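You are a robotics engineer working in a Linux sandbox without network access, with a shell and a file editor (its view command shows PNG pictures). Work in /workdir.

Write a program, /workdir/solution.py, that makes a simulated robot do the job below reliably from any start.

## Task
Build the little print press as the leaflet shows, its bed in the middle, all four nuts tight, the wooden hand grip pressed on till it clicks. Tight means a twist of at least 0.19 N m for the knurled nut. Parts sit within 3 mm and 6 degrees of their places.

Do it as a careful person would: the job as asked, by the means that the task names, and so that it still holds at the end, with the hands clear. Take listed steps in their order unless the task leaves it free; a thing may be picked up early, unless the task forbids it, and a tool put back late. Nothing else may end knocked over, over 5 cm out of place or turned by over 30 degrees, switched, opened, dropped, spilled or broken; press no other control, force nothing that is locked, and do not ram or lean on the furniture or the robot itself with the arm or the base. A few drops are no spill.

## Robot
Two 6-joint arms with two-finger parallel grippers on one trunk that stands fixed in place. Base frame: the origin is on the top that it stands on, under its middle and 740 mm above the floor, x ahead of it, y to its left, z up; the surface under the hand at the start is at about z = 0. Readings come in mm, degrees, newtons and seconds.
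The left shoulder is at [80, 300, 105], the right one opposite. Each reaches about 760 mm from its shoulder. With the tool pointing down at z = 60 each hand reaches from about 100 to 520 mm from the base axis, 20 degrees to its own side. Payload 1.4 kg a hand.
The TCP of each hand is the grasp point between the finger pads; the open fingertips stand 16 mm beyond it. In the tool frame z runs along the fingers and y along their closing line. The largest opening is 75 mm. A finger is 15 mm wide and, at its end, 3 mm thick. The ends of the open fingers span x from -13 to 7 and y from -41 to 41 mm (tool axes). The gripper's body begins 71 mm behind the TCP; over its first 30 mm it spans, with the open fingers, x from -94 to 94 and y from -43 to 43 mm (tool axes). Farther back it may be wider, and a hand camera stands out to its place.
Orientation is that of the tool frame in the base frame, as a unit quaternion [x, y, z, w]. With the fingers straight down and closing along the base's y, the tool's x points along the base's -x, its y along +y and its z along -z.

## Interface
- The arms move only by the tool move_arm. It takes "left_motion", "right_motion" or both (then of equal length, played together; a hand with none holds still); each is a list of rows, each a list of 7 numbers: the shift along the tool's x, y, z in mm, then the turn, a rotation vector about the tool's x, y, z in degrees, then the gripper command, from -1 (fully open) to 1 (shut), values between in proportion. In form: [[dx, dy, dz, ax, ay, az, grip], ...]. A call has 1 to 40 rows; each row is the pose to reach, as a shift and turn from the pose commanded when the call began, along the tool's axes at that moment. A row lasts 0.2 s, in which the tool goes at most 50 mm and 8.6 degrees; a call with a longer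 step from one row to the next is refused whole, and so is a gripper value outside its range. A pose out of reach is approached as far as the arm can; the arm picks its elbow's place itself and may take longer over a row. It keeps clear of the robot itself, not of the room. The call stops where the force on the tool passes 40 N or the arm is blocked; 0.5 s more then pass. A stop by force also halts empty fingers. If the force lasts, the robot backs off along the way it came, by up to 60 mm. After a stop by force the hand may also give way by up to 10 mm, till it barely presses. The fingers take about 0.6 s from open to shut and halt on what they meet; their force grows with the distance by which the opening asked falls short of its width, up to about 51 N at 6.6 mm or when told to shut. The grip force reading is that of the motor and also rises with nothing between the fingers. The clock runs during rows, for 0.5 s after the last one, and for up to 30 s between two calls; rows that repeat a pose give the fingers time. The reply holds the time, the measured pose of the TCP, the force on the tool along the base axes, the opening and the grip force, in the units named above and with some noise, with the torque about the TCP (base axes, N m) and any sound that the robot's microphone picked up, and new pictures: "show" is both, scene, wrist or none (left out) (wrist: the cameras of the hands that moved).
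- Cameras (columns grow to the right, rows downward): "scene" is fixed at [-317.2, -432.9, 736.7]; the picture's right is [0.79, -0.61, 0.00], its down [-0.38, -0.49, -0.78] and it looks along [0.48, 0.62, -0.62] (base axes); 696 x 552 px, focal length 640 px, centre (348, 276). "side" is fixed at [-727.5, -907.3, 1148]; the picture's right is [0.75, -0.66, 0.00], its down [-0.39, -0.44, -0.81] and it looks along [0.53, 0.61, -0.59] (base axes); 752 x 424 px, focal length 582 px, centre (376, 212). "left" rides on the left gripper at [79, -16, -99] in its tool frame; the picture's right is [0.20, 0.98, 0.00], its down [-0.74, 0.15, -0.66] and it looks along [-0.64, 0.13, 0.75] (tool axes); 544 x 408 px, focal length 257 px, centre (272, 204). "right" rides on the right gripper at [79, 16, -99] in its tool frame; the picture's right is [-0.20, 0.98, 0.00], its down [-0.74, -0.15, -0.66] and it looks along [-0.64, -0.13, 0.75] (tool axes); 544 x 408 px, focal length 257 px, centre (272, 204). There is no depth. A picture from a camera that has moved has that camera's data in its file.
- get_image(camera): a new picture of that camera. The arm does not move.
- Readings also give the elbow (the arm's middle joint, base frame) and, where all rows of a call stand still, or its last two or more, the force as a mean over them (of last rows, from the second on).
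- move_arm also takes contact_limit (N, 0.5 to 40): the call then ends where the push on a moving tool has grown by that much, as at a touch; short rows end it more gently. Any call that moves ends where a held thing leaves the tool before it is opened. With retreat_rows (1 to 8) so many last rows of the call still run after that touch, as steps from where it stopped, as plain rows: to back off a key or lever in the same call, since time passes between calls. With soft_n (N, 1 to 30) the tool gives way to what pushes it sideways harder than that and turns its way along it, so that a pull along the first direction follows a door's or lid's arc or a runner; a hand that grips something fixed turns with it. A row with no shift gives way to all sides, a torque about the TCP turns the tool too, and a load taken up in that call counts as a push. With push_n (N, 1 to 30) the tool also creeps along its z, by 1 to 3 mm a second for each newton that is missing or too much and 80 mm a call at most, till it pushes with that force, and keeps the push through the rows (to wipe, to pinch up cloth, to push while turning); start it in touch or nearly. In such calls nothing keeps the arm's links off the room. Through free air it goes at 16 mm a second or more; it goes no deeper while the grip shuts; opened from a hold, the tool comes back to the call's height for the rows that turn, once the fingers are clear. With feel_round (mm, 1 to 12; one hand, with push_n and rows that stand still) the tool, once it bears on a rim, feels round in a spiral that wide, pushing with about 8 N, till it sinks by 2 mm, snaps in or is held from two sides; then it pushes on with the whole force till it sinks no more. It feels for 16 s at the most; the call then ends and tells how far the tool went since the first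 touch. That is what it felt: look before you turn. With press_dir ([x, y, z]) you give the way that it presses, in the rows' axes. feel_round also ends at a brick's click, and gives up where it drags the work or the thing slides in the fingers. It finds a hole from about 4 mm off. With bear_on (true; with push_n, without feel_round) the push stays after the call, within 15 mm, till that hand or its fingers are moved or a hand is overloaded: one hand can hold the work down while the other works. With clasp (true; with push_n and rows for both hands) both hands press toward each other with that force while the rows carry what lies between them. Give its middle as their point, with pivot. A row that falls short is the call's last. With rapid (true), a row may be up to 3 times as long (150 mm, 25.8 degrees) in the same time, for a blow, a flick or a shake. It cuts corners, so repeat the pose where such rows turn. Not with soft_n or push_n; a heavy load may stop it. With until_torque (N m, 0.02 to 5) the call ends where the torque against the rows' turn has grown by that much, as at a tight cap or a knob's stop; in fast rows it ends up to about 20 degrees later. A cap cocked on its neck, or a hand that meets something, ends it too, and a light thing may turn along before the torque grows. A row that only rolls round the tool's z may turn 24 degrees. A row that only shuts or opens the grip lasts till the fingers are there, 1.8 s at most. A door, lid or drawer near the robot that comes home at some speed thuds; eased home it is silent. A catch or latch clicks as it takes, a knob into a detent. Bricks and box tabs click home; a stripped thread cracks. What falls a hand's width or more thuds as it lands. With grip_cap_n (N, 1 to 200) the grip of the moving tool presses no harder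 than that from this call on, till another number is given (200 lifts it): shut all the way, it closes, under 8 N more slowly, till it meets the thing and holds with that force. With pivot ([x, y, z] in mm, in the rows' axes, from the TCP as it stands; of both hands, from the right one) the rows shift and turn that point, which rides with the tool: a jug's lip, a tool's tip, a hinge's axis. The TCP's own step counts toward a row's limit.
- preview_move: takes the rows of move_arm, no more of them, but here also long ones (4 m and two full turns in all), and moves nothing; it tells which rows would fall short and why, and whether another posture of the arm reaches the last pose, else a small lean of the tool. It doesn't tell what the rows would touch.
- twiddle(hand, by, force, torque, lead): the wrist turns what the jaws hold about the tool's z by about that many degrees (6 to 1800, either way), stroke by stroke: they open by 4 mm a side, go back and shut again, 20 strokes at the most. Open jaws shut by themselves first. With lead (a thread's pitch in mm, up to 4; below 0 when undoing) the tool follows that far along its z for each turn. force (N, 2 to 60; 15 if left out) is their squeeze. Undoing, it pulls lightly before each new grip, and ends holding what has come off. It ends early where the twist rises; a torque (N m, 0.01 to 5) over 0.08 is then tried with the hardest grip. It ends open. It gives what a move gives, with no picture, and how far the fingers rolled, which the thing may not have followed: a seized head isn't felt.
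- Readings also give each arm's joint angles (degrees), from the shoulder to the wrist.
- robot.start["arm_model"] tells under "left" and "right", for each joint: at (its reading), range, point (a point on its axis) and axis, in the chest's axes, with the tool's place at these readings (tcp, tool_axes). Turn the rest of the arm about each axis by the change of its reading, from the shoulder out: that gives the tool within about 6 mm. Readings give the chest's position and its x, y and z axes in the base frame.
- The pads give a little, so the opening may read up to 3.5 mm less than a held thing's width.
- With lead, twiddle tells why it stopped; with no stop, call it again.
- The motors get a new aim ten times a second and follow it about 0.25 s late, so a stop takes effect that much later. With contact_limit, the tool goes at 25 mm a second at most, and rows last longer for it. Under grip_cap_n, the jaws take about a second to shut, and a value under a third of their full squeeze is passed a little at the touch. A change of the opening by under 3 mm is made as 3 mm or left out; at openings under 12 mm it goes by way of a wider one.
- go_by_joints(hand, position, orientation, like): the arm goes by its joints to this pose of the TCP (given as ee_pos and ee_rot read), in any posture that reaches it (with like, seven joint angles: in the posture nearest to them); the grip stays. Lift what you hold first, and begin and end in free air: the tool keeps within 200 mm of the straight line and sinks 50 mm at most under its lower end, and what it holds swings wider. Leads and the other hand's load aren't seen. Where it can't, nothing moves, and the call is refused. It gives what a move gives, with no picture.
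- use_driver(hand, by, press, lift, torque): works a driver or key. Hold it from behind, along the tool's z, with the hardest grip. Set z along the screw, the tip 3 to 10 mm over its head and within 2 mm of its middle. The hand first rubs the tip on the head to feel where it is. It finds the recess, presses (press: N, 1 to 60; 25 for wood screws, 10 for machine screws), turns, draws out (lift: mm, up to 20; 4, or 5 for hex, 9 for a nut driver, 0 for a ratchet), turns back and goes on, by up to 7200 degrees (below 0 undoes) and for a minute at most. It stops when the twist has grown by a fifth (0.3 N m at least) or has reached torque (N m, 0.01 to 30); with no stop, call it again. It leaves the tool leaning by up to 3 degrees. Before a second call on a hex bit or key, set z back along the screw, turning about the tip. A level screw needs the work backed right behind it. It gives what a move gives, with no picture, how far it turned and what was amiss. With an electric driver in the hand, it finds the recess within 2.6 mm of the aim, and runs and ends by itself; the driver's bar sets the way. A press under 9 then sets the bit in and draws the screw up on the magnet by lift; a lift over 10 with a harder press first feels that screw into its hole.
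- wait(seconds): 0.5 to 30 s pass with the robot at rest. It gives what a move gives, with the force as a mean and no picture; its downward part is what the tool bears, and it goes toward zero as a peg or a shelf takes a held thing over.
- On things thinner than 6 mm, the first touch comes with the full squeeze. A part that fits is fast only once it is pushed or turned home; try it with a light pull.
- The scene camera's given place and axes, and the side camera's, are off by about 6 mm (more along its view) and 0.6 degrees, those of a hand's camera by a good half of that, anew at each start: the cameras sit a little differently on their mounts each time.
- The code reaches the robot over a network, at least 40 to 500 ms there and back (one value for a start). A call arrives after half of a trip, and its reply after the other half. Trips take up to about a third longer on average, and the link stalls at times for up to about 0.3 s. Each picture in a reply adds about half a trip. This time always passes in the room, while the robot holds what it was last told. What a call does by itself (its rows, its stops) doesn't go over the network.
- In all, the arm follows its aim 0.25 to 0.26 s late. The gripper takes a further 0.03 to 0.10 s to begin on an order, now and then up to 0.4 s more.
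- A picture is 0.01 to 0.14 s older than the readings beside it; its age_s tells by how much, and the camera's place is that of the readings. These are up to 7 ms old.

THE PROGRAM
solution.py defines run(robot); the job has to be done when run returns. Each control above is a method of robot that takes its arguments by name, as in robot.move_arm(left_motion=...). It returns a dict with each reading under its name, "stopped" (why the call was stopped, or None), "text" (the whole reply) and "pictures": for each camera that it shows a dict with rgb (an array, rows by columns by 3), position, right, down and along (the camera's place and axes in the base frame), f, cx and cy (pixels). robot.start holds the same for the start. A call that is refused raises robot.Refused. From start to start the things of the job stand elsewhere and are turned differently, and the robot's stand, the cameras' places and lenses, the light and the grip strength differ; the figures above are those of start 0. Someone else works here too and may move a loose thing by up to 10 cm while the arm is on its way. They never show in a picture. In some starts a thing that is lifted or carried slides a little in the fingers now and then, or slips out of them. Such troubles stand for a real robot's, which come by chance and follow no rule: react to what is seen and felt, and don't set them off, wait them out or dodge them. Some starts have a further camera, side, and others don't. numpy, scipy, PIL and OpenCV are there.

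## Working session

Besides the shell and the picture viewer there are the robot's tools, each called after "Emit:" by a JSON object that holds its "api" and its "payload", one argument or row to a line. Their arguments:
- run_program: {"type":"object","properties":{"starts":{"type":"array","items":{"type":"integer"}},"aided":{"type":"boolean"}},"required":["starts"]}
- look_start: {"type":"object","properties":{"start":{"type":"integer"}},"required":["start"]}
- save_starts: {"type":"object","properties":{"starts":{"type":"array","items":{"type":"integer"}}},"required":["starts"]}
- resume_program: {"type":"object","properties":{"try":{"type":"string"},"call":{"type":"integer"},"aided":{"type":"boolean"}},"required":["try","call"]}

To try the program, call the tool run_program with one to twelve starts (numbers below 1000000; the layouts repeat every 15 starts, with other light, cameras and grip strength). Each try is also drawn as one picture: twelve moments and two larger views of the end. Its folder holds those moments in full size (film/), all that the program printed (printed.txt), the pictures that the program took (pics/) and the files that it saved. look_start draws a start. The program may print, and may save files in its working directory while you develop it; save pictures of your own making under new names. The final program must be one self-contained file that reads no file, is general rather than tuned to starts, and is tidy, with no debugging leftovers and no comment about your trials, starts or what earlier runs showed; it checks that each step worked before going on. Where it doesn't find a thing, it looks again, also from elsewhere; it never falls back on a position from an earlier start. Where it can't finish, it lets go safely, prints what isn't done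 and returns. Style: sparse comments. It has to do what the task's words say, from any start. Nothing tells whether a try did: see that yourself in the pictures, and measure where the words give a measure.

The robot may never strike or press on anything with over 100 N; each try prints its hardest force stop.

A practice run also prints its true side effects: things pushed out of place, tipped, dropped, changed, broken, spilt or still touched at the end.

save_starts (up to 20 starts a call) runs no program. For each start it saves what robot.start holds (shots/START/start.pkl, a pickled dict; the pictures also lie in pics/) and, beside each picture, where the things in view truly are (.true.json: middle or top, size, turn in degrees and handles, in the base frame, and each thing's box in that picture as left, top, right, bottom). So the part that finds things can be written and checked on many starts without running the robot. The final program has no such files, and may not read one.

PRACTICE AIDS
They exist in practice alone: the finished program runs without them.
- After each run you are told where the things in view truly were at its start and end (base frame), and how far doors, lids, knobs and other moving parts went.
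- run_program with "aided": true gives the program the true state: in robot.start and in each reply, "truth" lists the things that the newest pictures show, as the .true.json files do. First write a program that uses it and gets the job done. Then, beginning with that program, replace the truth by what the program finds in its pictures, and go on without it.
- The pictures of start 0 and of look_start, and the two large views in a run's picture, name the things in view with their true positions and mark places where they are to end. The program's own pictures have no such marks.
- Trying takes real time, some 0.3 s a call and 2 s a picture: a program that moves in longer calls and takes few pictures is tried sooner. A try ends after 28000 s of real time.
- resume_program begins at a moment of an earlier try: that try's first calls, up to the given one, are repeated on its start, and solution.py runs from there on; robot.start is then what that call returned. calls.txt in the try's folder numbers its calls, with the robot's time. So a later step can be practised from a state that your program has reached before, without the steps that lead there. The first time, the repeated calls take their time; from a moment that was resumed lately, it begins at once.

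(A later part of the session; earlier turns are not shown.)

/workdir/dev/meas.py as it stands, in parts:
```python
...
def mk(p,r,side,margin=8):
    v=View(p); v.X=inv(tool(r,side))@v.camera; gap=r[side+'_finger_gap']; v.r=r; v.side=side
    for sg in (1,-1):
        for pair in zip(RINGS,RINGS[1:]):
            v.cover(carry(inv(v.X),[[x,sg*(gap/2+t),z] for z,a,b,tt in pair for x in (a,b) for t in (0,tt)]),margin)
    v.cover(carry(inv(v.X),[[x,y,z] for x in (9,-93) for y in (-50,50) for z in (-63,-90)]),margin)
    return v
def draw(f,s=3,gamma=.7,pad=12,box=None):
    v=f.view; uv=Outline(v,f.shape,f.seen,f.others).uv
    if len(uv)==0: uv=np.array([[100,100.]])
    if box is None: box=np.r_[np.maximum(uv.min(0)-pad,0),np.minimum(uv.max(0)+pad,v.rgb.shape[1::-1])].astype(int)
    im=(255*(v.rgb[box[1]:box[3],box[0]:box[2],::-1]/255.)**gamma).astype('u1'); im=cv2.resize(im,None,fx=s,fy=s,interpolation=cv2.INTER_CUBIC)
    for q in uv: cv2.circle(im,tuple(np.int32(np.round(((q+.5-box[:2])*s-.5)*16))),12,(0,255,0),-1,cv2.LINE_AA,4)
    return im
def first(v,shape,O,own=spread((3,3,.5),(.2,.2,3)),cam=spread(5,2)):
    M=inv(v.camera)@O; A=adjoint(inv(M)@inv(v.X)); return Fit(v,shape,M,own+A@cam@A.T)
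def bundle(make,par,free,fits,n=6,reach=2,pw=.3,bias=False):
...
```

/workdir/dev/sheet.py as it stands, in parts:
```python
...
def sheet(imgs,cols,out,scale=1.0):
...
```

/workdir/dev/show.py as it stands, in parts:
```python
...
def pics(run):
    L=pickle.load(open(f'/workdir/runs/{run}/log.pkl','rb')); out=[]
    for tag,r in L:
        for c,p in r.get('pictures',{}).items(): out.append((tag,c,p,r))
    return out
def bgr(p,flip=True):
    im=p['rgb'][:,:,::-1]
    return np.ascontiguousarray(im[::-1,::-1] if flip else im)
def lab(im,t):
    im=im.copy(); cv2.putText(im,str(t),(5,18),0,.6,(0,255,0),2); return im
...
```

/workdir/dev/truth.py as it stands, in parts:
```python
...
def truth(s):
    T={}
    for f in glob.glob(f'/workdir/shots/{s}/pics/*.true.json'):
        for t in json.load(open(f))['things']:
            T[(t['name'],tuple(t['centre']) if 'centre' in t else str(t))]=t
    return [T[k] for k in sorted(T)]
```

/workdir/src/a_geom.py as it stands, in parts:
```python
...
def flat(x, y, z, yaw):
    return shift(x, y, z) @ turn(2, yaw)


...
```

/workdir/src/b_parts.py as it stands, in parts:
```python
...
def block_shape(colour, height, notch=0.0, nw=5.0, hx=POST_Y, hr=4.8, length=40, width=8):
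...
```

```bash
cd /workdir; cat src/a_geom.py src/b_parts.py src/c_vision.py
```

```text
"""Assemble the little print press with two soft arms, guided by the hand cameras."""
import itertools

import cv2
import numpy as np
from scipy import ndimage
from scipy.spatial.transform import Rotation


# ---------------------------------------------------------------- geometry (mm, 4x4 poses)

EYE = np.eye(3)
UP = EYE[2]
RNG = np.random.default_rng(0)


def pose(rot=EYE, pos=(0, 0, 0)):
    m = np.eye(4)
    m[:3, :3], m[:3, 3] = rot, pos
    return m


def shift(x=0.0, y=0.0, z=0.0):
    return pose(pos=(x, y, z))


def turn(axis, degrees):
    c, s = np.cos(np.radians(degrees)), np.sin(np.radians(degrees))
    i, j = (axis + 1) % 3, (axis + 2) % 3
    m = np.eye(4)
    m[i, i], m[i, j], m[j, i], m[j, j] = c, -s, s, c
    return m


def flat(x, y, z, yaw):
    return shift(x, y, z) @ turn(2, yaw)


def inv(m):
    return pose(m[:3, :3].T, -m[:3, :3].T @ m[:3, 3])


def carry(m, points):
    return np.asarray(points) @ m[:3, :3].T + m[:3, 3]


def exp6(x):
    return pose(cv2.Rodrigues(np.array(x[3:], float))[0], x[:3])


def log6(m):
    return np.r_[m[:3, 3], Rotation.from_matrix(m[:3, :3]).as_rotvec()]


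def adjoint(m):
    """Takes a small motion from the axes of m into the axes that m is given in."""
    a = np.zeros((6, 6))
    a[:3, :3] = a[3:, 3:] = m[:3, :3]
    a[:3, 3:] = np.cross(EYE, m[:3, 3]) @ m[:3, :3]
    return a


def spread(mm, degrees):
    return np.diag(np.r_[np.broadcast_to(mm, 3), np.radians(np.broadcast_to(degrees, 3))] ** 2)


def apart(a, b):
    x = log6(inv(a) @ b)
    return np.linalg.norm(x[:3]), np.degrees(np.linalg.norm(x[3:]))


def between(a, b, mm, degrees):
    """Poses on the straight way from a to b, without a."""
    x = log6(inv(a) @ b)
    n = int(max(1, np.ceil(np.linalg.norm(x[:3]) / mm), np.ceil(np.degrees(np.linalg.norm(x[3:])) / degrees)))
    return [a @ exp6(x * i / n) for i in range(1, n + 1)]


def heading(m):
    return np.degrees(np.arctan2(m[1, 0], m[0, 0]))


def wrap(degrees, period=360):
    return (degrees + period / 2) % period - period / 2


DOWN = turn(1, 180)


def pointing(yaw, pitch=0.0, lean=0.0):
    """The tool's attitude: camera behind, looking along yaw, fingers pitched forward and leant aside."""
    return turn(2, yaw) @ turn(0, lean) @ turn(1, -pitch) @ DOWN


class Shape:
    """Boxes and rods along the axes, with the edges that a camera can find on them."""

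    def __init__(self, colour=None):
        self.colour = colour
        self.centres, self.halves, self.axes = np.zeros((0, 3)), np.zeros((0, 3)), np.zeros((0, 3))
        self.painted = np.zeros(0, bool)
        self.points, self.tangents = np.zeros((0, 3)), np.zeros((0, 3))
        self.limbs = []

    def solid(self, centre, half, axis=None, painted=True):
        self.centres, self.halves = np.vstack([self.centres, centre]), np.vstack([self.halves, half])
        self.axes = np.vstack([self.axes, np.zeros(3) if axis is None else EYE[axis]])
        self.painted = np.r_[self.painted, painted]
        return self

    def line(self, p, q, step=3.0):
        p, d = np.array(p, float), np.subtract(q, p)
        n = max(1, int(np.linalg.norm(d) / step))
        self.points = np.vstack([self.points, p + np.outer(np.arange(n) + 0.5, d / n)])
        self.tangents = np.vstack([self.tangents, np.tile(d / np.linalg.norm(d), (n, 1))])
        return self

    def loop(self, corners, step=3.0):
        for p, q in zip(corners, np.roll(corners, -1, 0)):
            self.line(p, q, step)
        return self

    def ring(self, centre, axis, radius, n=14):
        a = (np.arange(n)[:, None] + 0.5) * 2 * np.pi / n
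        u, v = EYE[(axis + 1) % 3], EYE[(axis + 2) % 3]
        self.points = np.vstack([self.points, centre + radius * (np.cos(a) * u + np.sin(a) * v)])
        self.tangents = np.vstack([self.tangents, np.cos(a) * v - np.sin(a) * u])
        return self

    def prism(self, outline, half_width, step=3.0):
        """Edges of an outline in x and z, drawn out along y."""
        for y in (-half_width, half_width):
            self.loop([(x, y, z) for x, z in outline], step)
        for x, z in outline:
            self.line((x, -half_width, z), (x, half_width, z), step * 0.7)
        return self

    def slab(self, half_x, half_y, bottom, top, step=3.0):
        self.solid((0, 0, (bottom + top) / 2), (half_x, half_y, (top - bottom) / 2))
        return self.prism([(-half_x, bottom), (half_x, bottom), (half_x, top), (-half_x, top)], half_y, step)

    def rod(self, centre, axis, radius, low, high, step=3.0, painted=True):
        middle = np.array(centre, float) + EYE[axis] * (low + high) / 2
        self.solid(middle, np.where(EYE[axis] > 0, (high - low) / 2, radius), axis, painted)
        n = max(1, int((high - low) / step))
        self.limbs.append((middle, axis, radius, ((np.arange(n) + 0.5) / n - 0.5) * (high - low)))
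        return self

    def edges(self, eye):
        points, tangents = [self.points], [self.tangents]
        for middle, axis, radius, along in self.limbs:
            out = (eye - middle) * (1 - EYE[axis])
            k = min(1.0, radius / np.linalg.norm(out))
            out /= np.linalg.norm(out)
            for side in (1, -1):
                rim = middle + radius * (k * out + side * np.sqrt(1 - k * k) * np.cross(EYE[axis], out))
                points.append(rim + np.outer(along, EYE[axis]))
                tangents.append(np.tile(EYE[axis], (len(along), 1)))
        return np.vstack(points), np.vstack(tangents)

    def entry(self, eye, points, grow=0.0):
        """For each solid and ray from eye to a point (reached at 1): where the ray goes in."""
        d = points - eye
        d = np.where(np.abs(d) < 1e-9, 1e-9, d)[None]
        o, half = (eye - self.centres)[:, None], self.halves[:, None] + grow
        a, b = (-half - o) / d, (half - o) / d
        near, far = np.minimum(a, b).max(2), np.maximum(a, b).min(2)
        rods = self.axes.any(1)
        if rods.any():
            across = 1 - self.axes[rods][:, None]
            dd, od = (d * d * across).sum(2), (o[rods] * d * across).sum(2)
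            root = od * od - dd * ((o[rods] ** 2 * across).sum(2) - (half[rods] * across).max(2) ** 2)
            width = np.sqrt(np.maximum(root, 0))
            near[rods] = np.where(root > 0, np.maximum(near[rods], (-od - width) / dd), np.inf)
            far[rods] = np.minimum(far[rods], (width - od) / dd)
        return np.where((near < far) & (far > 0), near, np.inf)

    def distance(self, points):
        d = np.abs(points[None] - self.centres[:, None])
        q = d - self.halves[:, None]
        rods = self.axes.any(1)
        if rods.any():
            axes, half = self.axes[rods][:, None], self.halves[rods][:, None]
            radial = np.sqrt((d[rods] ** 2 * (1 - axes)).sum(2)) - (half * (1 - axes)).max(2)
            q[rods] = np.stack([radial, (q[rods] * axes).sum(2), np.full_like(radial, -1e3)], 2)
        return (np.sqrt((np.maximum(q, 0) ** 2).sum(2)) + np.minimum(q.max(2), 0)).min(0)

    def bounds(self):
        return (self.centres - self.halves).min(0), (self.centres + self.halves).max(0)

    def hull(self):
        """Points on the outside, for clearance checks."""
        return np.vstack([self.edges(eye)[0] for eye in ((500, 900, 0), (-500, 0, 900))])[::2]


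# ---------------------------------------------------------------- the kit

POST_X, POST_Y, POST_TOP = 52.0, 28.0, 108.0
FORK_X, FORK_Y = 31.0, 65.0
SIGNS = list(itertools.product((1, -1), repeat=2))


def base_shape(px=POST_X, py=POST_Y, top=POST_TOP, r=4.0, fx=FORK_X, fy=FORK_Y, ft=2, fw=8, fs=3.5, fz=31, fh=44, t=10):
    shape = Shape("black").slab(70, 90, 0, t, 4)
    for sx, sy in SIGNS:
        shape.rod((sx * px, sy * py, 0), 2, r, t + 1, top, 5, False).ring((sx * px, sy * py, top), 2, r, 8)
        x, y = sx * fx, sy * fy
        shape.solid((x, y, (t + fz) / 2), (ft, fw, (fz - t) / 2))
        for side in (1, -1):
            shape.solid((x, y + side * (fw + fs) / 2, (t + fh) / 2), (ft, (fw - fs) / 2, (fh - t) / 2))
            shape.loop([(x + side * ft, y + dy, z) for dy, z in
                        ((-fw, t), (fw, t), (fw, fh), (fs, fh), (fs, fz), (-fs, fz), (-fs, fh), (-fw, fh))], 5)
    return shape


def block_shape(colour, height, notch=0.0, nw=5.0, hx=POST_Y, hr=4.8, length=40, width=8):
    shape = Shape(colour)
    top = [(nw, height), (nw, height - notch), (-nw, height - notch), (-nw, height)] if notch else []
    shape.prism([(-length, 0), (length, 0), (length, height)] + top + [(-length, height)], width, 2.5)
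    shape.solid((0, 0, (height - notch) / 2), (length, width, (height - notch) / 2))
    for side in (1, -1):
        shape.solid((side * (length + nw) / 2, 0, height / 2), ((length - nw) / 2, width, height / 2))
        shape.ring((side * hx, 0, height), 2, hr, 20)
    return shape


def roller_shape(colour, radius, half, pin, back, front, pin2=None):
    shape = Shape(colour).rod((0, 0, 0), 0, radius, -half, half, 2.5)
    for side, end, r in ((-1, back, pin), (1, front, pin2 or pin)):
        shape.ring((side * half, 0, 0), 0, radius, int(2.5 * radius)).ring((side * end, 0, 0), 0, r, 10)
        shape.rod((0, 0, 0), 0, r, *sorted((side * half, side * end)), 2.5, False)
    return shape


def bed_shape(rx=31, ry=19, rz=5, length=86, width=28):
    return Shape("clay").slab(length, width, 0, 8).loop([(rx, ry, 8), (-rx, ry, 8), (-rx, -ry, 8), (rx, -ry, 8)])


def lino_shape():
    return Shape("grey").slab(30, 18, 0, 8, 2)


def nut_shape(r=12.7, z0=5, top=16, hr=4.2, cr=8):
    shape = Shape("black").rod((0, 0, 0), 2, r, z0, top, 2).solid((0, 0, z0 / 2), (cr, cr, z0 / 2), 2)
    return shape.ring((0, 0, top), 2, r, 40).ring((0, 0, z0), 2, r, 40).ring((0, 0, top), 2, hr, 20)


def wheel_shape(r=25, half=9, hr=3.5, cr=9, ch=4):
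    shape = Shape("walnut").rod((0, 0, 0), 0, r, -half, half, 2).ring((-half, 0, 0), 0, hr, 16)
    shape.rod((0, 0, 0), 0, cr, half, half + ch, 2, False).ring((half + ch, 0, 0), 0, cr, 20)
    return shape.ring((-half, 0, 0), 0, r, 50).ring((half, 0, 0), 0, r, 50)


# ---------------------------------------------------------------- pictures

def ramp(x, low, high):
    return np.clip((x - low) / (high - low), 0, 1)


# How much a pixel looks like each paint, from log(R/G), log(B/G) and log(G) less those of the table.
PAINTS = {
    "teal": lambda a, b, g: ramp(-a, 0.4, 0.7),
    "red": lambda a, b, g: ramp(a, 0.32, 0.55),
    "yellow": lambda a, b, g: ramp(-b, 0.25, 0.55) * ramp(-a, -0.35, -0.25),
    "brass": lambda a, b, g: ramp(-b, 0.12, 0.35) * ramp(-a, -0.45, -0.3),
    "black": lambda a, b, g: ramp(b - a, 0.2, 0.45) * ramp(-g, 0.0, 0.35) * ramp(a, -0.6, -0.45),
    "grey": lambda a, b, g: ramp(b - a, 0.2, 0.45) * ramp(g, -0.85, -0.5) * ramp(a, -0.6, -0.45),
    "white": lambda a, b, g: ramp(b - a, 0.2, 0.42) * ramp(g, -0.3, 0.1) * ramp(a, -0.6, -0.45),
    "clay": lambda a, b, g: ramp(a + 0.4 * b, 0.05, 0.12) * ramp(-a, -0.45, -0.33) * ramp(g, -1.3, -0.9),
    "walnut": lambda a, b, g: ramp(-g + 2 * (a + 0.6 * b), 0.55, 1.0) * ramp(-a, -0.5, -0.35) * ramp(a, -0.13, -0.03),
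    "table": lambda a, b, g: ramp(-np.abs(a + 0.4 * b), -0.1, -0.05) * ramp(-np.abs(b + 0.04), -0.26, -0.17),
}
GAMMA = 1.6


def blur(image, sigma):
    return cv2.GaussianBlur(image, (0, 0), sigma)


def lookup(image, uv, how=cv2.INTER_LINEAR):
    return cv2.remap(image, np.asarray(uv, np.float32), None, how, borderMode=cv2.BORDER_CONSTANT)


class View:
    """One picture, with the maps that searching and fitting need."""

    def __init__(self, picture):
        self.rgb = np.asarray(picture["rgb"], np.float32)
        self.f, self.centre = picture["f"], np.array([picture["cx"], picture["cy"]]) - 0.5
        axes = np.c_[picture["right"], picture["down"], picture["along"]]
        self.camera = pose(Rotation.from_matrix(axes).as_matrix(), picture["position"])
        self.doubt = spread(6, 0.6)
        self.free = np.zeros(self.rgb.shape[:2], np.uint8)
        self.free[3:-3, 3:-3] = 1
        log = np.log(blur(self.rgb, 0.7) + 6)
        tint = np.dstack([log[..., 0] - log[..., 1], log[..., 2] - log[..., 1], log[..., 1]])
        wood = tint[::4, ::4].reshape(-1, 3)
        wood = wood[(np.abs(wood - (0.3, -0.52, 4.9)) < (0.13, 0.18, 0.75)).all(1)]
        self.tint = tint - np.float32(np.median(wood, 0) if len(wood) > 150 else (0.29, -0.48, 4.85))
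        self.smooth = blur(self.rgb, 0.6)
        gx, gy = (cv2.Sobel(self.smooth, -1, *order, scale=1 / 8) for order in ((1, 0), (0, 1)))
        xx, yy, xy = (gx * gx).sum(2), (gy * gy).sum(2), (gx * gy).sum(2)
        self.grain = np.dstack([xx - yy, 2 * xy]) / (xx + yy + 60)[..., None]
        self.linear = blur(255 * (self.rgb / 255) ** GAMMA, 0.5)
        self.paints = {}

    def paint(self, colour):
        if colour not in self.paints:
            self.paints[colour] = PAINTS[colour](*self.tint.transpose(2, 0, 1)).astype(np.float32)
        return self.paints[colour]

    def project(self, points):
        return points[..., :2] / np.maximum(points[..., 2:], 1) * self.f + self.centre

    def rays(self, uv):
        uv = np.asarray(uv, float)
        return np.concatenate([(uv - self.centre) / self.f, np.ones_like(uv[..., :1])], -1)

    def on_level(self, uv, z):
        d = self.rays(uv) @ self.camera[:3, :3].T
        return self.camera[:3, 3] + d * (z - self.camera[2, 3]) / np.minimum(d[..., 2:], -1e-3)

    def shows(self, points):
        return lookup(self.free, self.project(points)[None], cv2.INTER_NEAREST)[0] > 0

    def cover(self, points, margin):
        """Rule out the pixels within the hull of these points (camera axes)."""
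        points = points[points[:, 2] > 5]
        if len(points) > 2:
            hull = cv2.convexHull(np.int32(np.clip(self.project(points), -3000, 3000).round()))
            cv2.fillConvexPoly(self.free, hull, 0)
            cv2.polylines(self.free, [hull], True, 0, 2 * margin)


class Outline:
    """The edges of a shape that should show, given its pose in the camera's axes."""

    def __init__(self, view, shape, seen, others):
        eye = inv(seen)[:3, 3]
        points, tangents = shape.edges(eye)
        self.whole = shape.entry(eye, points, -0.3).min(0) >= 1
        keep = self.whole & view.shows(carry(seen, points))
        for other, at in others:
            if keep.any():
                own = inv(at) @ seen
                hidden = other.entry(carry(own, eye), carry(own, points[keep]), 0.8).min(0) < 1
                keep[np.flatnonzero(keep)[hidden]] = False
        self.share = keep.sum() / max(1, self.whole.sum())
        points, tangents = points[keep], tangents[keep]
        uv = view.project(carry(seen, points))
        along = view.project(carry(seen, points + 0.1 * tangents)) - uv
        length = np.linalg.norm(along, axis=1)
        keep = length > 0.025 * view.f / np.linalg.norm(eye)
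        self.points, self.uv = points[keep], uv[keep]
        self.normals = (along[keep] / length[keep, None])[:, ::-1] * (1, -1)
        self.inward = np.zeros(len(self.uv))
        if shape.colour and len(self.uv):
            for side in (1, -1):
                ends = carry(inv(seen), view.rays(self.uv + 1.2 * side * self.normals))
                self.inward += side * np.isfinite(shape.entry(eye, ends)[shape.painted].min(0))

    def slopes(self, view, seen):
        """How a small motion of the shape moves each edge across itself, in pixels."""
        p = carry(seen, self.points)
        push = np.c_[self.normals, -(self.normals * p[:, :2]).sum(1) / p[:, 2]] * view.f / p[:, 2:] @ seen[:3, :3]
        return np.c_[push, np.cross(self.points, push)]

    def match(self, view, reach):
        """Offset and strength of the nearest clear edge across each sample."""
        t = np.arange(-reach - 1.5, reach + 1.51, 0.5)
        across = self.uv[:, None] + t[:, None] * self.normals[:, None]
        along = self.normals[:, None, ::-1] * (1, -1)
        slope = []
        for image in (view.smooth, view.linear):
            profile = sum(lookup(image, across + k * along, cv2.INTER_CUBIC) for k in (-1, 0, 1)) / 3
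            slope.append(np.linalg.norm(profile[:, 2:] - profile[:, :-2], axis=2))
        t, rows = t[2:-2], np.arange(len(self.uv))
        before, here, after = slope[1][:, :-2], slope[1][:, 1:-1], slope[1][:, 2:]
        strength = slope[0][:, 1:-1] * ((here >= before) & (here > after))
        best = (np.sqrt(strength) * np.exp(-(t / reach) ** 2)).argmax(1)
        a, b, c = before[rows, best], here[rows, best], after[rows, best]
        offset = t[best] + 0.25 * (a - c) / np.minimum(a - 2 * b + c, -1e-6)
        return offset, np.sqrt(ramp(strength[rows, best], 3.5, 24))


class Fit:
    """Where a shape stands in a picture: a wide search over the doubt, then a fit to the edges."""

    def __init__(self, view, shape, guess, doubt, others=(), search=True):
        self.view, self.shape, self.others = view, shape, others
        self.guess, self.seen, self.prior = guess, guess, np.linalg.inv(doubt)
        self.info, self.quality, self.colour, self.share = np.zeros((6, 6)), 0.0, 0.0, 0.0
        self.outline = Outline(view, shape, guess, others)
        if len(self.outline.uv) >= 12:
            if search:
                self.search(doubt)
            self.refine()

    def search(self, doubt):
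        view, line = self.view, self.outline
        slopes = line.slopes(view, self.guess)
        gain = slopes.T @ slopes / len(slopes)
        width = np.sqrt(np.trace(gain @ doubt))
        if width < 0.8:
            return
        pick = RNG.permutation(len(slopes))[:170]
        points, (nx, ny), inward = line.points[pick], line.normals[pick].T, line.inward[pick]
        weights = np.float32(np.c_[nx * nx - ny * ny, 2 * nx * ny, inward * nx, inward * ny]).ravel() / len(pick)
        paint = view.paint(self.shape.colour) if self.shape.colour else np.zeros_like(view.free, np.float32)
        maps = np.dstack([view.grain] + [cv2.Sobel(paint, -1, *o, scale=0.4) for o in ((1, 0), (0, 1))])
        maps *= view.free[..., None]
        tries = RNG.multivariate_normal(np.zeros(6), doubt * 1.5, 1600)
        tries[0] = 0
        sigma = np.clip(width / 3, 1.2, 6)
        while True:
            rot = self.guess[:3, :3] @ Rotation.from_rotvec(tries[:, 3:]).as_matrix()
            uv = view.project(points @ rot.transpose(0, 2, 1) + carry(self.guess, tries[:, :3])[:, None])
            score = lookup(blur(maps, sigma), uv).reshape(len(tries), -1) @ weights * np.hypot(1, 0.7 * sigma)
            score -= 0.005 * ((tries @ self.prior) * tries).sum(1)
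            best = tries[np.argsort(-score)[:24]]
            if sigma < 0.9:
                break
            near = np.linalg.inv(self.prior * 2 + gain * 3 / sigma ** 2)
            tries = np.vstack([best, np.repeat(best, 28, 0) + RNG.multivariate_normal(np.zeros(6), near, 24 * 28)])
            sigma *= 0.7
        self.seen = self.guess @ exp6(best[0])

    def refine(self):
        view = self.view
        for reach in (2.5, 2.0, 1.5, 1.5):
            line = self.outline = Outline(view, self.shape, self.seen, self.others)
            if len(line.uv) < 12:
                self.info, self.quality = np.zeros((6, 6)), 0.0
                return
            offset, strength = line.match(view, reach)
            slopes, away, x = line.slopes(view, self.seen), log6(inv(self.guess) @ self.seen), np.zeros(6)
            for _ in range(4):
                weight = strength ** 2 / (1 + ((offset - slopes @ x) / (0.4 * reach)) ** 2) ** 2 / 0.3 ** 2
                self.info = slopes.T @ (weight[:, None] * slopes)
                x = np.linalg.solve(self.info + self.prior, slopes.T @ (weight * offset) - self.prior @ away)
            self.seen = self.seen @ exp6(x)
            self.quality = np.mean(np.minimum(1, 2 * strength) * (np.abs(offset - slopes @ x) < 0.8))
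        self.share = line.share
        rim = line.inward != 0
        if rim.any():
            step = 1.8 * (line.inward[:, None] * line.normals)[rim]
            inside, outside = lookup(view.paint(self.shape.colour), [line.uv[rim] + step, line.uv[rim] - step])
            self.colour = np.mean(inside - outside)
```

```bash
cd /workdir; cat dev/meas.py dev/m3.py dev/show.py dev/rob.py dev/kin.py dev/truth.py; cat dev/build.sh
```

```text
import sys; sys.path[:0]=['/workdir','/workdir/dev']
import sol
from sol import *
from show import pics,sheet
import pickle,time
np.set_printoptions(precision=2,suppress=True,linewidth=170)
RINGS=[(16,7.5,-6,3),(-1,7.5,-17,7.5),(-17,8,-27,13),(-38,9,-46,20),(-53,9,-67,25),(-66,10,-93,24)]
def tool(r,side): return pose(Rotation.from_quat(r[side+'_ee_rot']).as_matrix(),r[side+'_ee_pos'])
def mk(p,r,side,margin=8):
    v=View(p); v.X=inv(tool(r,side))@v.camera; gap=r[side+'_finger_gap']; v.r=r; v.side=side
    for sg in (1,-1):
        for pair in zip(RINGS,RINGS[1:]):
            v.cover(carry(inv(v.X),[[x,sg*(gap/2+t),z] for z,a,b,tt in pair for x in (a,b) for t in (0,tt)]),margin)
    v.cover(carry(inv(v.X),[[x,y,z] for x in (9,-93) for y in (-50,50) for z in (-63,-90)]),margin)
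    return v
def draw(f,s=3,gamma=.7,pad=12,box=None):
    v=f.view; uv=Outline(v,f.shape,f.seen,f.others).uv
    if len(uv)==0: uv=np.array([[100,100.]])
    if box is None: box=np.r_[np.maximum(uv.min(0)-pad,0),np.minimum(uv.max(0)+pad,v.rgb.shape[1::-1])].astype(int)
    im=(255*(v.rgb[box[1]:box[3],box[0]:box[2],::-1]/255.)**gamma).astype('u1'); im=cv2.resize(im,None,fx=s,fy=s,interpolation=cv2.INTER_CUBIC)
    for q in uv: cv2.circle(im,tuple(np.int32(np.round(((q+.5-box[:2])*s-.5)*16))),12,(0,255,0),-1,cv2.LINE_AA,4)
    return im
def first(v,shape,O,own=spread((3,3,.5),(.2,.2,3)),cam=spread(5,2)):
    M=inv(v.camera)@O; A=adjoint(inv(M)@inv(v.X)); return Fit(v,shape,M,own+A@cam@A.T)
def bundle(make,par,free,fits,n=6,reach=2,pw=.3,bias=False):
    par=dict(par)
    for it in range(n):
        nP=len(free); N=nP+6*len(fits)+1; H=np.eye(N)*1e-6; g=np.zeros(N); H[:nP,:nP]+=np.eye(nP)*pw; sh=make(**par); H[-1,-1]=1 if bias else 1e9
        for j,f in enumerate(fits):
            f.shape=sh; L=Outline(f.view,sh,f.seen,f.others); off,st=L.match(f.view,reach if it<n-2 else 1.5); eye=inv(f.seen)[:3,3]
            P0=sh.edges(eye)[0]; idx=np.linalg.norm(P0[None]-L.points[:,None],axis=2).argmin(1)
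            J=np.zeros((len(off),N)); J[:,nP+6*j:nP+6*j+6]=L.slopes(f.view,f.seen); J[:,-1]=L.inward
            for k,name in enumerate(free):
                for e in (1e-3,-1e-3):
                    P1=make(**{**par,name:par[name]+e}).edges(eye)[0]
                    if len(P1)==len(P0): break
                J[:,k]=((f.view.project(carry(f.seen,P1[idx]))-L.uv)*L.normals).sum(1)/e
            w=st**2/(1+(off/.8)**2)**2/.3**2; H+=J.T@(w[:,None]*J); g+=J.T@(w*off)
            sl=slice(nP+6*j,nP+6*j+6); H[sl,sl]+=f.prior; g[sl]-=f.prior@log6(inv(f.guess)@f.seen); f.rms=np.sqrt((w*off**2).sum()/w.sum())
        x=np.linalg.solve(H,g)
        for k,name in enumerate(free): par[name]+=x[k]
        for j,f in enumerate(fits): f.seen=f.seen@exp6(x[nP+6*j:nP+6*j+6])
    for f in fits: f.shape=make(**par)
    sd=np.sqrt(np.diag(np.linalg.inv(H)))
    print(' '.join(f'{k}={par[k]:.2f}({sd[i]:.2f})' for i,k in enumerate(free)),'bias %.2f'%x[-1],'rms %.3f'%np.mean([f.rms for f in fits]))
    return par
from meas import *
P=pics('005_start13')+pics('006_start13')[:3]; O=flat(339,238,0,-178)
for gam in (1.0,1.6,2.2):
    sol.GAMMA=gam
    Fs=[]; t0=time.time()
    for t,c,p,r in P:
        if t in('base','gap','above','mid','down'): Fs.append(first(mk(p,r,c),base_shape(),O))
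    print(time.time()-t0,len(Fs),np.array([(f.quality,f.colour) for f in Fs]).T)
    par=dict(px=52,py=28,top=108,r=4.,fx=31,fy=65,ft=2,fw=8,fs=3.5,fz=31,fh=44,t=10)
    par=bundle(base_shape,par,list(par),Fs)
for f in Fs:
    v=f.view; Tt=O@inv(f.seen)@inv(v.X); Tr=v.camera@inv(v.X)
    print('dp',Tt[:3,3]-Tr[:3,3],'drot',np.degrees(log6(Tt@inv(Tr))[3:]),'%.2f'%f.rms,np.delete(v.r['left_joint angles'],2))
sheet([draw(Fs[i],2.5) for i in (2,8,16)],3,'/workdir/v/a.png')
import pickle,sys,cv2,numpy as np
sys.path.insert(0,'/workdir/dev')
from sheet import sheet
def pics(run):
    L=pickle.load(open(f'/workdir/runs/{run}/log.pkl','rb')); out=[]
    for tag,r in L:
        for c,p in r.get('pictures',{}).items(): out.append((tag,c,p,r))
    return out
def bgr(p,flip=True):
    im=p['rgb'][:,:,::-1]
    return np.ascontiguousarray(im[::-1,::-1] if flip else im)
def lab(im,t):
    im=im.copy(); cv2.putText(im,str(t),(5,18),0,.6,(0,255,0),2); return im
def zoom(p,box,s,gamma=1.0,grid=20):
    u0,v0,u1,v1=box
    im=p['rgb'][v0:v1,u0:u1,::-1]
    im=(255*(im/255.)**gamma).astype('u1')
    im=cv2.resize(im,None,fx=s,fy=s,interpolation=cv2.INTER_CUBIC)
    if grid:
        for u in range(-(-u0//grid)*grid,u1,grid):
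            cv2.line(im,(int((u-u0)*s),0),(int((u-u0)*s),6),(0,255,0),1); cv2.putText(im,str(u),(int((u-u0)*s)-10,18),0,.4,(0,255,0),1)
        for v in range(-(-v0//grid)*grid,v1,grid):
            cv2.line(im,(0,int((v-v0)*s)),(6,int((v-v0)*s)),(0,255,0),1); cv2.putText(im,str(v),(8,int((v-v0)*s)+4),0,.4,(0,255,0),1)
    return im
import numpy as np, json, pickle
from kin import *
np.set_printoptions(precision=2,suppress=True,linewidth=170)
def campose(pic):
    R=Rot.from_matrix(np.c_[pic['right'],pic['down'],pic['along']]).as_matrix()
    return T(R,pic['position'])
class Log:
    def __init__(s): s.L=[]
    def add(s,tag,r):
        s.L.append((tag,r))
    def save(s): pickle.dump(s.L,open('log.pkl','wb'))
LOG=Log()
class _O:
    f=None
    def write(s,t):
        if s.f is None: s.f=open('out.txt','w')
        s.f.write(t)
    def flush(s): s.f.flush()
OUT=_O()
class Arm:
    def __init__(s,robot,side):
        s.r=robot; s.side=side; st=robot.start; s.g=-1
        st0=pickle.load(open('/workdir/shots/0/start.pkl','rb'))
        s.K=Kin(st0,side); s.upd(st)
        s.cmd=s.M.copy()
        s.X=inv(T(Rot.from_quat(st0[side+'_ee_rot']).as_matrix(),st0[side+'_ee_pos']))@campose(st0['pictures'][side])
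    def upd(s,r):
        s.last=r
        s.M=T(Rot.from_quat(r[s.side+'_ee_rot']).as_matrix(),r[s.side+'_ee_pos']); s.q=np.array(r[s.side+'_joint angles'])[IDX]
    def send(s,poses,show='none',tag='',**k):
        r=None
        for i in range(0,len(poses),40):
            ch=poses[i:i+40]; rows=[]
            for M in ch:
                D=inv(s.cmd)@M; rows.append([float(x) for x in np.r_[D[:3,3],np.degrees(logR(D[:3,:3])),s.g]])
            r=s.r.move_arm(**{s.side+'_motion':rows},show=show if i+40>=len(poses) else 'none',**k); s.upd(r); s.cmd=ch[-1]
            if r['stopped'] or 'out of reach' in r['text']:
                s.cmd=s.M.copy(); print('!!',r['stopped'],[l for l in r['text'].split('\n') if 'reach' in l],file=OUT); break
        e=inv(s.cmd)@s.M
        print(tag,s.M[:3,3].round(1),'err',(s.M[:3,3]-s.cmd[:3,3]).round(1),np.degrees(logR(s.M[:3,:3]@s.cmd[:3,:3].T)).round(1),'F',r[s.side+'_force'],'gap',r[s.side+'_finger_gap'],file=OUT,flush=True)
        LOG.add(tag,r)
        return r
    def line(s,M,step=30,ang=7,A=None):
        A=s.cmd if A is None else A
        d=M[:3,3]-A[:3,3]; w=logR(A[:3,:3].T@M[:3,:3])
        n=int(max(1,np.ceil(np.linalg.norm(d)/step),np.ceil(np.degrees(np.linalg.norm(w))/ang)))
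        return [T(A[:3,:3]@rv(w*i/n),A[:3,3]+d*i/n) for i in range(1,n+1)]
    def go(s,M,show='none',hold=2,step=30,**k):
        return s.send(s.line(M,step)+[M]*hold,show,**k)
    def goj(s,M,show='none',zmin=135,**k):
        q0,_=s.K.ik(s.cmd,s.q); q1,m=s.K.ik(M)
        assert m>0,(q1,m)
        P=[];A=s.cmd
        for t in np.linspace(0,1,12)[1:]:
            B=s.K.fk(q0+(q1-q0)*t)
            if t<1 and B[2,3]<zmin: print('low',B[2,3])
            P+=s.line(B,A=A,step=40,ang=8); A=B
        return s.send(P+[M,M],show,**k)
    def view(s,tgt,dist,yaw,pitch,pix=(272,110),side=0):
        R=Rz(yaw)@Rx(side)@Ry(-pitch)@DOWN
        d=np.array([(pix[0]-272)/256.7,(pix[1]-204)/256.7,1]); d*=dist/np.linalg.norm(d)
        pt=s.X[:3,:3]@d+s.X[:3,3]
        return T(R,np.array(tgt)-R@pt)
def ray(pic,u,v):
    return np.array(pic['along'])+np.array(pic['right'])*(u-pic['cx'])/pic['f']+np.array(pic['down'])*(v-pic['cy'])/pic['f']
def onz(pic,u,v,z=0):
    d=ray(pic,u,v); p=np.array(pic['position']); return p+d*(z-p[2])/d[2]
import numpy as np
from scipy.spatial.transform import Rotation as Rot
def Rz(a): return Rot.from_euler('z',a,degrees=True).as_matrix()
def Ry(a): return Rot.from_euler('y',a,degrees=True).as_matrix()
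def Rx(a): return Rot.from_euler('x',a,degrees=True).as_matrix()
DOWN=np.diag([-1.,1,-1])
def T(R=None,p=None):
    M=np.eye(4)
    if R is not None: M[:3,:3]=R
    if p is not None: M[:3,3]=p
    return M
def inv(M):
    return T(M[:3,:3].T,-M[:3,:3].T@M[:3,3])
def rv(w): return Rot.from_rotvec(w).as_matrix()
def logR(R): return Rot.from_matrix(R).as_rotvec()
IDX=[0,1,3,4,5,6]
class Kin:
    def __init__(s,start,side):
        m=start['arm_model'][side]
        s.q0=np.array(m['at'])[IDX]; s.lim=np.array(m['range'])[IDX]
        s.pt=np.array(m['point'])[IDX]+[0,0,105]; s.ax=np.array(m['axis'])[IDX]; s.ax/=np.linalg.norm(s.ax,axis=1)[:,None]
        R=Rot.from_matrix(np.array(m['tool_axes']).T).as_matrix()
        s.M0=T(R,np.array(m['tcp'])+[0,0,105])
    def fk(s,q,full=False):
        M=np.eye(4); P=[];A=[]
        for i in range(6):
            P.append(M[:3,:3]@s.pt[i]+M[:3,3]); A.append(M[:3,:3]@s.ax[i])
            R=rv(s.ax[i]*np.radians(q[i]-s.q0[i])); M=M@T(R,s.pt[i]-R@s.pt[i])
        M=M@s.M0
        return (M,np.array(P),np.array(A)) if full else M
    def ik(s,M,q=None):
        q=s.q0.copy() if q is None else np.array(q,float)
        for it in range(60):
            F,P,A=s.fk(q,True)
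            e=np.r_[M[:3,3]-F[:3,3],200*logR(M[:3,:3]@F[:3,:3].T)]
            if np.abs(e).max()<0.02: break
            J=np.c_[np.cross(A,F[:3,3]-P),200*A].T
            d=np.degrees(np.linalg.solve(J.T@J+4*np.eye(6),J.T@e))
            q+=d*min(1,25/np.abs(d).max())
        margin=np.minimum(q-s.lim[:,0],s.lim[:,1]-q).min() if np.abs(e).max()<0.1 else -99
        return q,margin
import json,glob
def truth(s):
    T={}
    for f in glob.glob(f'/workdir/shots/{s}/pics/*.true.json'):
        for t in json.load(open(f))['things']:
            T[(t['name'],tuple(t['centre']) if 'centre' in t else str(t))]=t
    return [T[k] for k in sorted(T)]
cd /workdir; cat src/*.py > sol.py
```

```bash
cd /workdir; sed -i 's/^GAMMA = 1.6/GAMMA = 2.2/' src/c_vision.py; sh dev/build.sh; cd dev; cat sheet.py; cat > t1.py <<'E'
from meas import *
from show import *
from truth import truth
P=pics('004_start3')
for i,(t,c,p,r) in enumerate(P): print(i,t,c,np.round(p['position']),r[c+'_finger_gap'])
for t in truth(3): print(t)
sheet([lab(cv2.resize(bgr(p),None,fx=.75,fy=.75),f'{i} {t}') for i,(t,c,p,r) in enumerate(P) if not t.startswith('leaf')],4,'/workdir/v/a.png')
E
python t1.py | cut -c1-230
```

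```text
import cv2,numpy as np,sys
def sheet(imgs,cols,out,scale=1.0):
    h=max(i.shape[0] for i in imgs); w=max(i.shape[1] for i in imgs)
    rows=(len(imgs)+cols-1)//cols
    S=np.zeros((rows*h,cols*w,3),np.uint8)
    for k,i in enumerate(imgs):
        r,c=divmod(k,cols); S[r*h:r*h+i.shape[0],c*w:c*w+i.shape[1]]=i
    if scale!=1: S=cv2.resize(S,None,fx=scale,fy=scale,interpolation=cv2.INTER_AREA if scale<1 else cv2.INTER_CUBIC)
    cv2.imwrite(out,S)
0 leaf10 left [414. 131. 227.] 75.1
1 base3 left [198.  14. 261.] 75.1
2 teal left [137.  75. 214.] 75.1
3 lino left [103. 172. 175.] 75.1
4 yoke left [152. 383. 175.] 75.1
5 yoke2 left [121. 329. 143.] 75.1
6 red left [205. 402. 163.] 75.1
7 bed left [301. 295. 204.] 75.1
8 bed2 left [206. 296. 132.] 75.1
9 leaf13 right [ 413. -133.  228.] 75.1
10 leaf23 right [ 412. -134.  181.] 75.1
11 rack right [ 301. -204.  185.] 75.1
12 rack2 right [ 200. -215.  188.] 75.1
13 brassend right [ 270. -352.  168.] 75.1
14 wheel right [ 186. -350.  191.] 75.1
15 wheel2 right [ 209. -471.  156.] 75.1
16 wheel right [ 178. -349.  209.] 75.1
17 wheel3 right [ 245. -246.  156.] 75.1
18 nut right [ 327. -315.  156.] 75.1
{'name': 'brass drive roller', 'centre': [285.0, -225.0, 22.0], 'size': [26.0, 26.0, 141.0], 'yaw': 90.0, 'tilt': 90, 'foot_top_z': [9.0, 35.0]}
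{'name': 'knurled nut', 'centre': [168.0, -147.0, 8.0], 'size': [26.0, 26.0, 16.0], 'yaw': 129.0, 'tilt': 0, 'foot_top_z': [0.0, 16.0]}
{'name': 'knurled nut', 'centre': [387.0, -328.0, 8.0], 'size': [26.0, 26.0, 16.0], 'yaw': -69.0, 'tilt': 0, 'foot_top_z': [0.0, 16.0]}
{'name': 'knurled nut', 'centre': [443.0, -386.0, 8.0], 'size': [26.0, 26.0, 16.0], 'yaw': 100.0, 'tilt': 0, 'foot_top_z': [0.0, 16.0]}
{'name': 'lino block', 'centre': [143.0, 128.0, 4.0], 'size': [36.0, 60.0, 8.0], 'yaw': 167.0, 'tilt': 0, 'foot_top_z': [0.0, 8.0]}
{'name': 'plain steel roller', 'centre': [225.0, -215.0, 22.0], 'size': [26.0, 26.0, 122.0], 'yaw': 90.0, 'tilt': 90, 'foot_top_z': [9.0, 35.0]}
{'name': 'press base', 'centre': [330.0, 34.0, 55.0], 'size': [140.0, 180.0, 109.0], 'yaw': -3.0, 'tilt': 0, 'foot_top_z': [0.0, 109.0], 'box': [0, 0, 54, 61]}
{'name': 'press bed', 'centre': [370.0, 310.0, 17.0], 'size': [56.0, 172.0, 8.0], 'yaw': 0.0, 'tilt': 0, 'foot_top_z': [13.0, 21.0], 'box': [177, 0, 419, 126]}
{'name': 'short bearing block', 'centre': [178.0, 31.0, 11.0], 'size': [16.0, 80.0, 22.0], 'yaw': -22.0, 'tilt': 0, 'foot_top_z': [0.0, 22.0]}
{'name': 'short bearing block', 'centre': [465.0, 311.0, 11.0], 'size': [16.0, 80.0, 22.0], 'yaw': -144.0, 'tilt': 0, 'foot_top_z': [0.0, 22.0], 'box': [233, 141, 312, 191]}
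{'name': 'tall bearing block', 'centre': [272.0, 474.0, 19.0], 'size': [16.0, 80.0, 39.0], 'yaw': 133.0, 'tilt': 0, 'foot_top_z': [0.0, 39.0]}
{'name': 'tall bearing block', 'centre': [455.0, 40.0, 19.0], 'size': [16.0, 80.0, 39.0], 'yaw': -180.0, 'tilt': 0, 'foot_top_z': [0.0, 39.0], 'box': [0, 95, 32, 135]}
{'name': 'white guide roller', 'centre': [361.0, -203.0, 11.0], 'size': [12.0, 12.0, 76.0], 'yaw': 42.0, 'tilt': 90, 'foot_top_z': [5.0, 17.0]}
{'name': 'white guide roller', 'centre': [390.0, -215.0, 21.0], 'size': [12.0, 12.0, 76.0], 'yaw': 90.0, 'tilt': 90, 'foot_top_z': [15.0, 27.0]}
{'name': 'yoke', 'centre': [169.0, 438.0, 10.0], 'size': [16.0, 80.0, 20.0], 'yaw': 156.0, 'tilt': 0, 'foot_top_z': [0.0, 20.0]}
{'name': 'yoke', 'centre': [172.0, 271.0, 10.0], 'size': [16.0, 80.0, 20.0], 'yaw': 127.0, 'tilt': 0, 'foot_top_z': [0.0, 20.0]}
```

View /workdir/v/a.png

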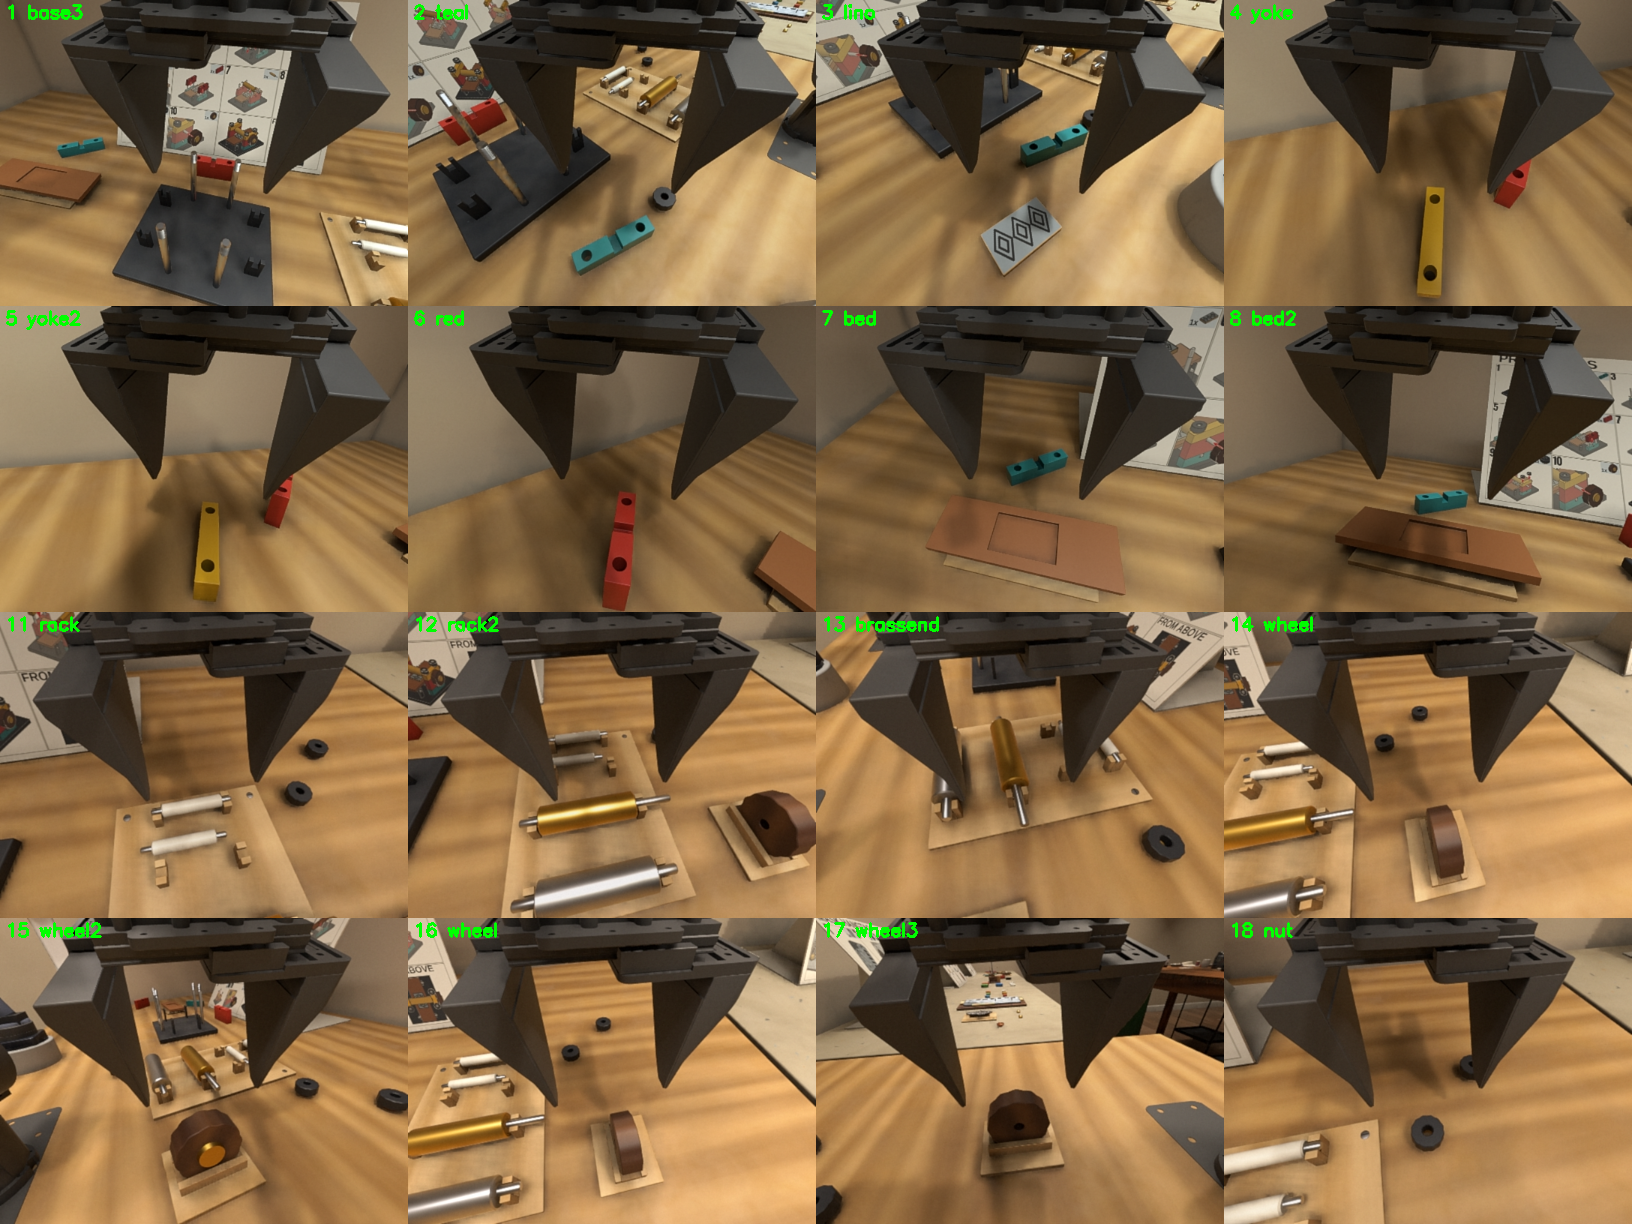

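View /workdir/start0/pics/000_scene.png

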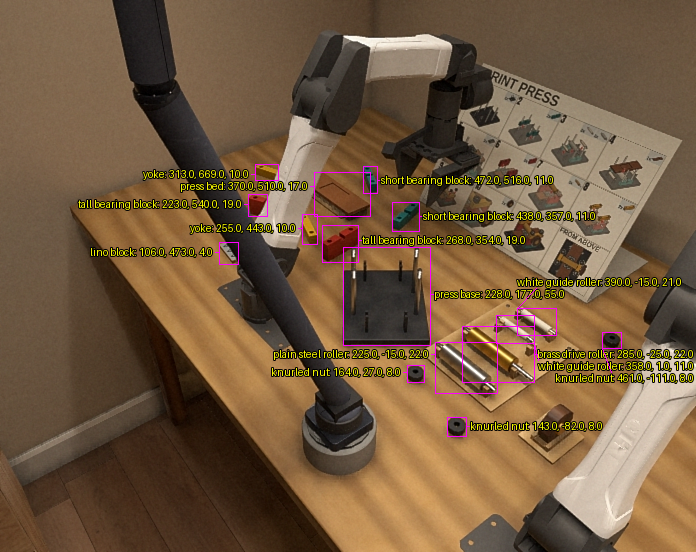

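```bash
cd /workdir/dev; cat > m4.py <<'E'
from meas import *
P=pics('004_start3')
V={i:mk(p,r,c) for i,(t,c,p,r) in enumerate(P)}
out=[]
def go(name,make,par,free,items,s=5,**k):
    Fs=[first(V[i],make(**par),O) for i,O in items]
    print(name,np.array([(f.quality,f.colour) for f in Fs]).T.ravel())
    par=bundle(make,par,free,Fs,**k); return par,Fs
teal=lambda **k: block_shape('teal',**k)
p,F=go('teal',teal,dict(height=22,notch=9,nw=5,hx=28,hr=4.8,width=8),['height','notch','nw','hx','hr','width'],
  [(2,flat(178,31,0,68)),(3,flat(178,31,0,68)),(7,flat(465,311,0,-54)),(8,flat(465,311,0,-54))],bias=True)
out+=[draw(f,6) for f in F]
red=lambda **k: block_shape('red',**k)
p,F=go('red',red,dict(height=39,notch=9,nw=5,hx=28,hr=4.8,width=8),['height','notch','nw','hx','hr','width'],
  [(6,flat(272,474,0,43)),(1,flat(455,40,0,90)),(2,flat(455,40,0,90))],bias=True)
out+=[draw(f,4 if i==0 else 6) for i,f in enumerate(F)]
yk=lambda **k: block_shape('yellow',**k)
p,F=go('yoke',yk,dict(height=20,hx=28,hr=4.8,width=8),['height','hx','hr','width'],
  [(4,flat(169,438,0,66)),(5,flat(169,438,0,66))],bias=True)
out+=[draw(f,4) for f in F]
sheet(out,3,'/workdir/v/a.png')
E
python m4.py
```

```text
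teal [0.91 0.92 0.93 0.99 0.5  0.38 0.81 0.79]Traceback (most recent call last):
  File "/workdir/dev/m4.py", line 10, in <module>
    p,F=go('teal',teal,dict(height=22,notch=9,nw=5,hx=28,hr=4.8,width=8),['height','notch','nw','hx','hr','width'],
        ~~^^^^^^^^^^^^^^^^^^^^^^^^^^^^^^^^^^^^^^^^^^^^^^^^^^^^^^^^^^^^^^^^^^^^^^^^^^^^^^^^^^^^^^^^^^^^^^^^^^^^^^^^^
      [(2,flat(178,31,0,68)),(3,flat(178,31,0,68)),(7,flat(465,311,0,-54)),(8,flat(465,311,0,-54))],bias=True)
      ^^^^^^^^^^^^^^^^^^^^^^^^^^^^^^^^^^^^^^^^^^^^^^^^^^^^^^^^^^^^^^^^^^^^^^^^^^^^^^^^^^^^^^^^^^^^^^^^^^^^^^^^
  File "/workdir/dev/m4.py", line 8, in go
    par=bundle(make,par,free,Fs,**k); return par,Fs
  File "/workdir/dev/meas.py", line 37, in bundle
    J[:,k]=((f.view.project(carry(f.seen,P1[idx]))-L.uv)*L.normals).sum(1)/e
                                         ~~^^^^^
IndexError: index 282 is out of bounds for axis 0 with size 282
```

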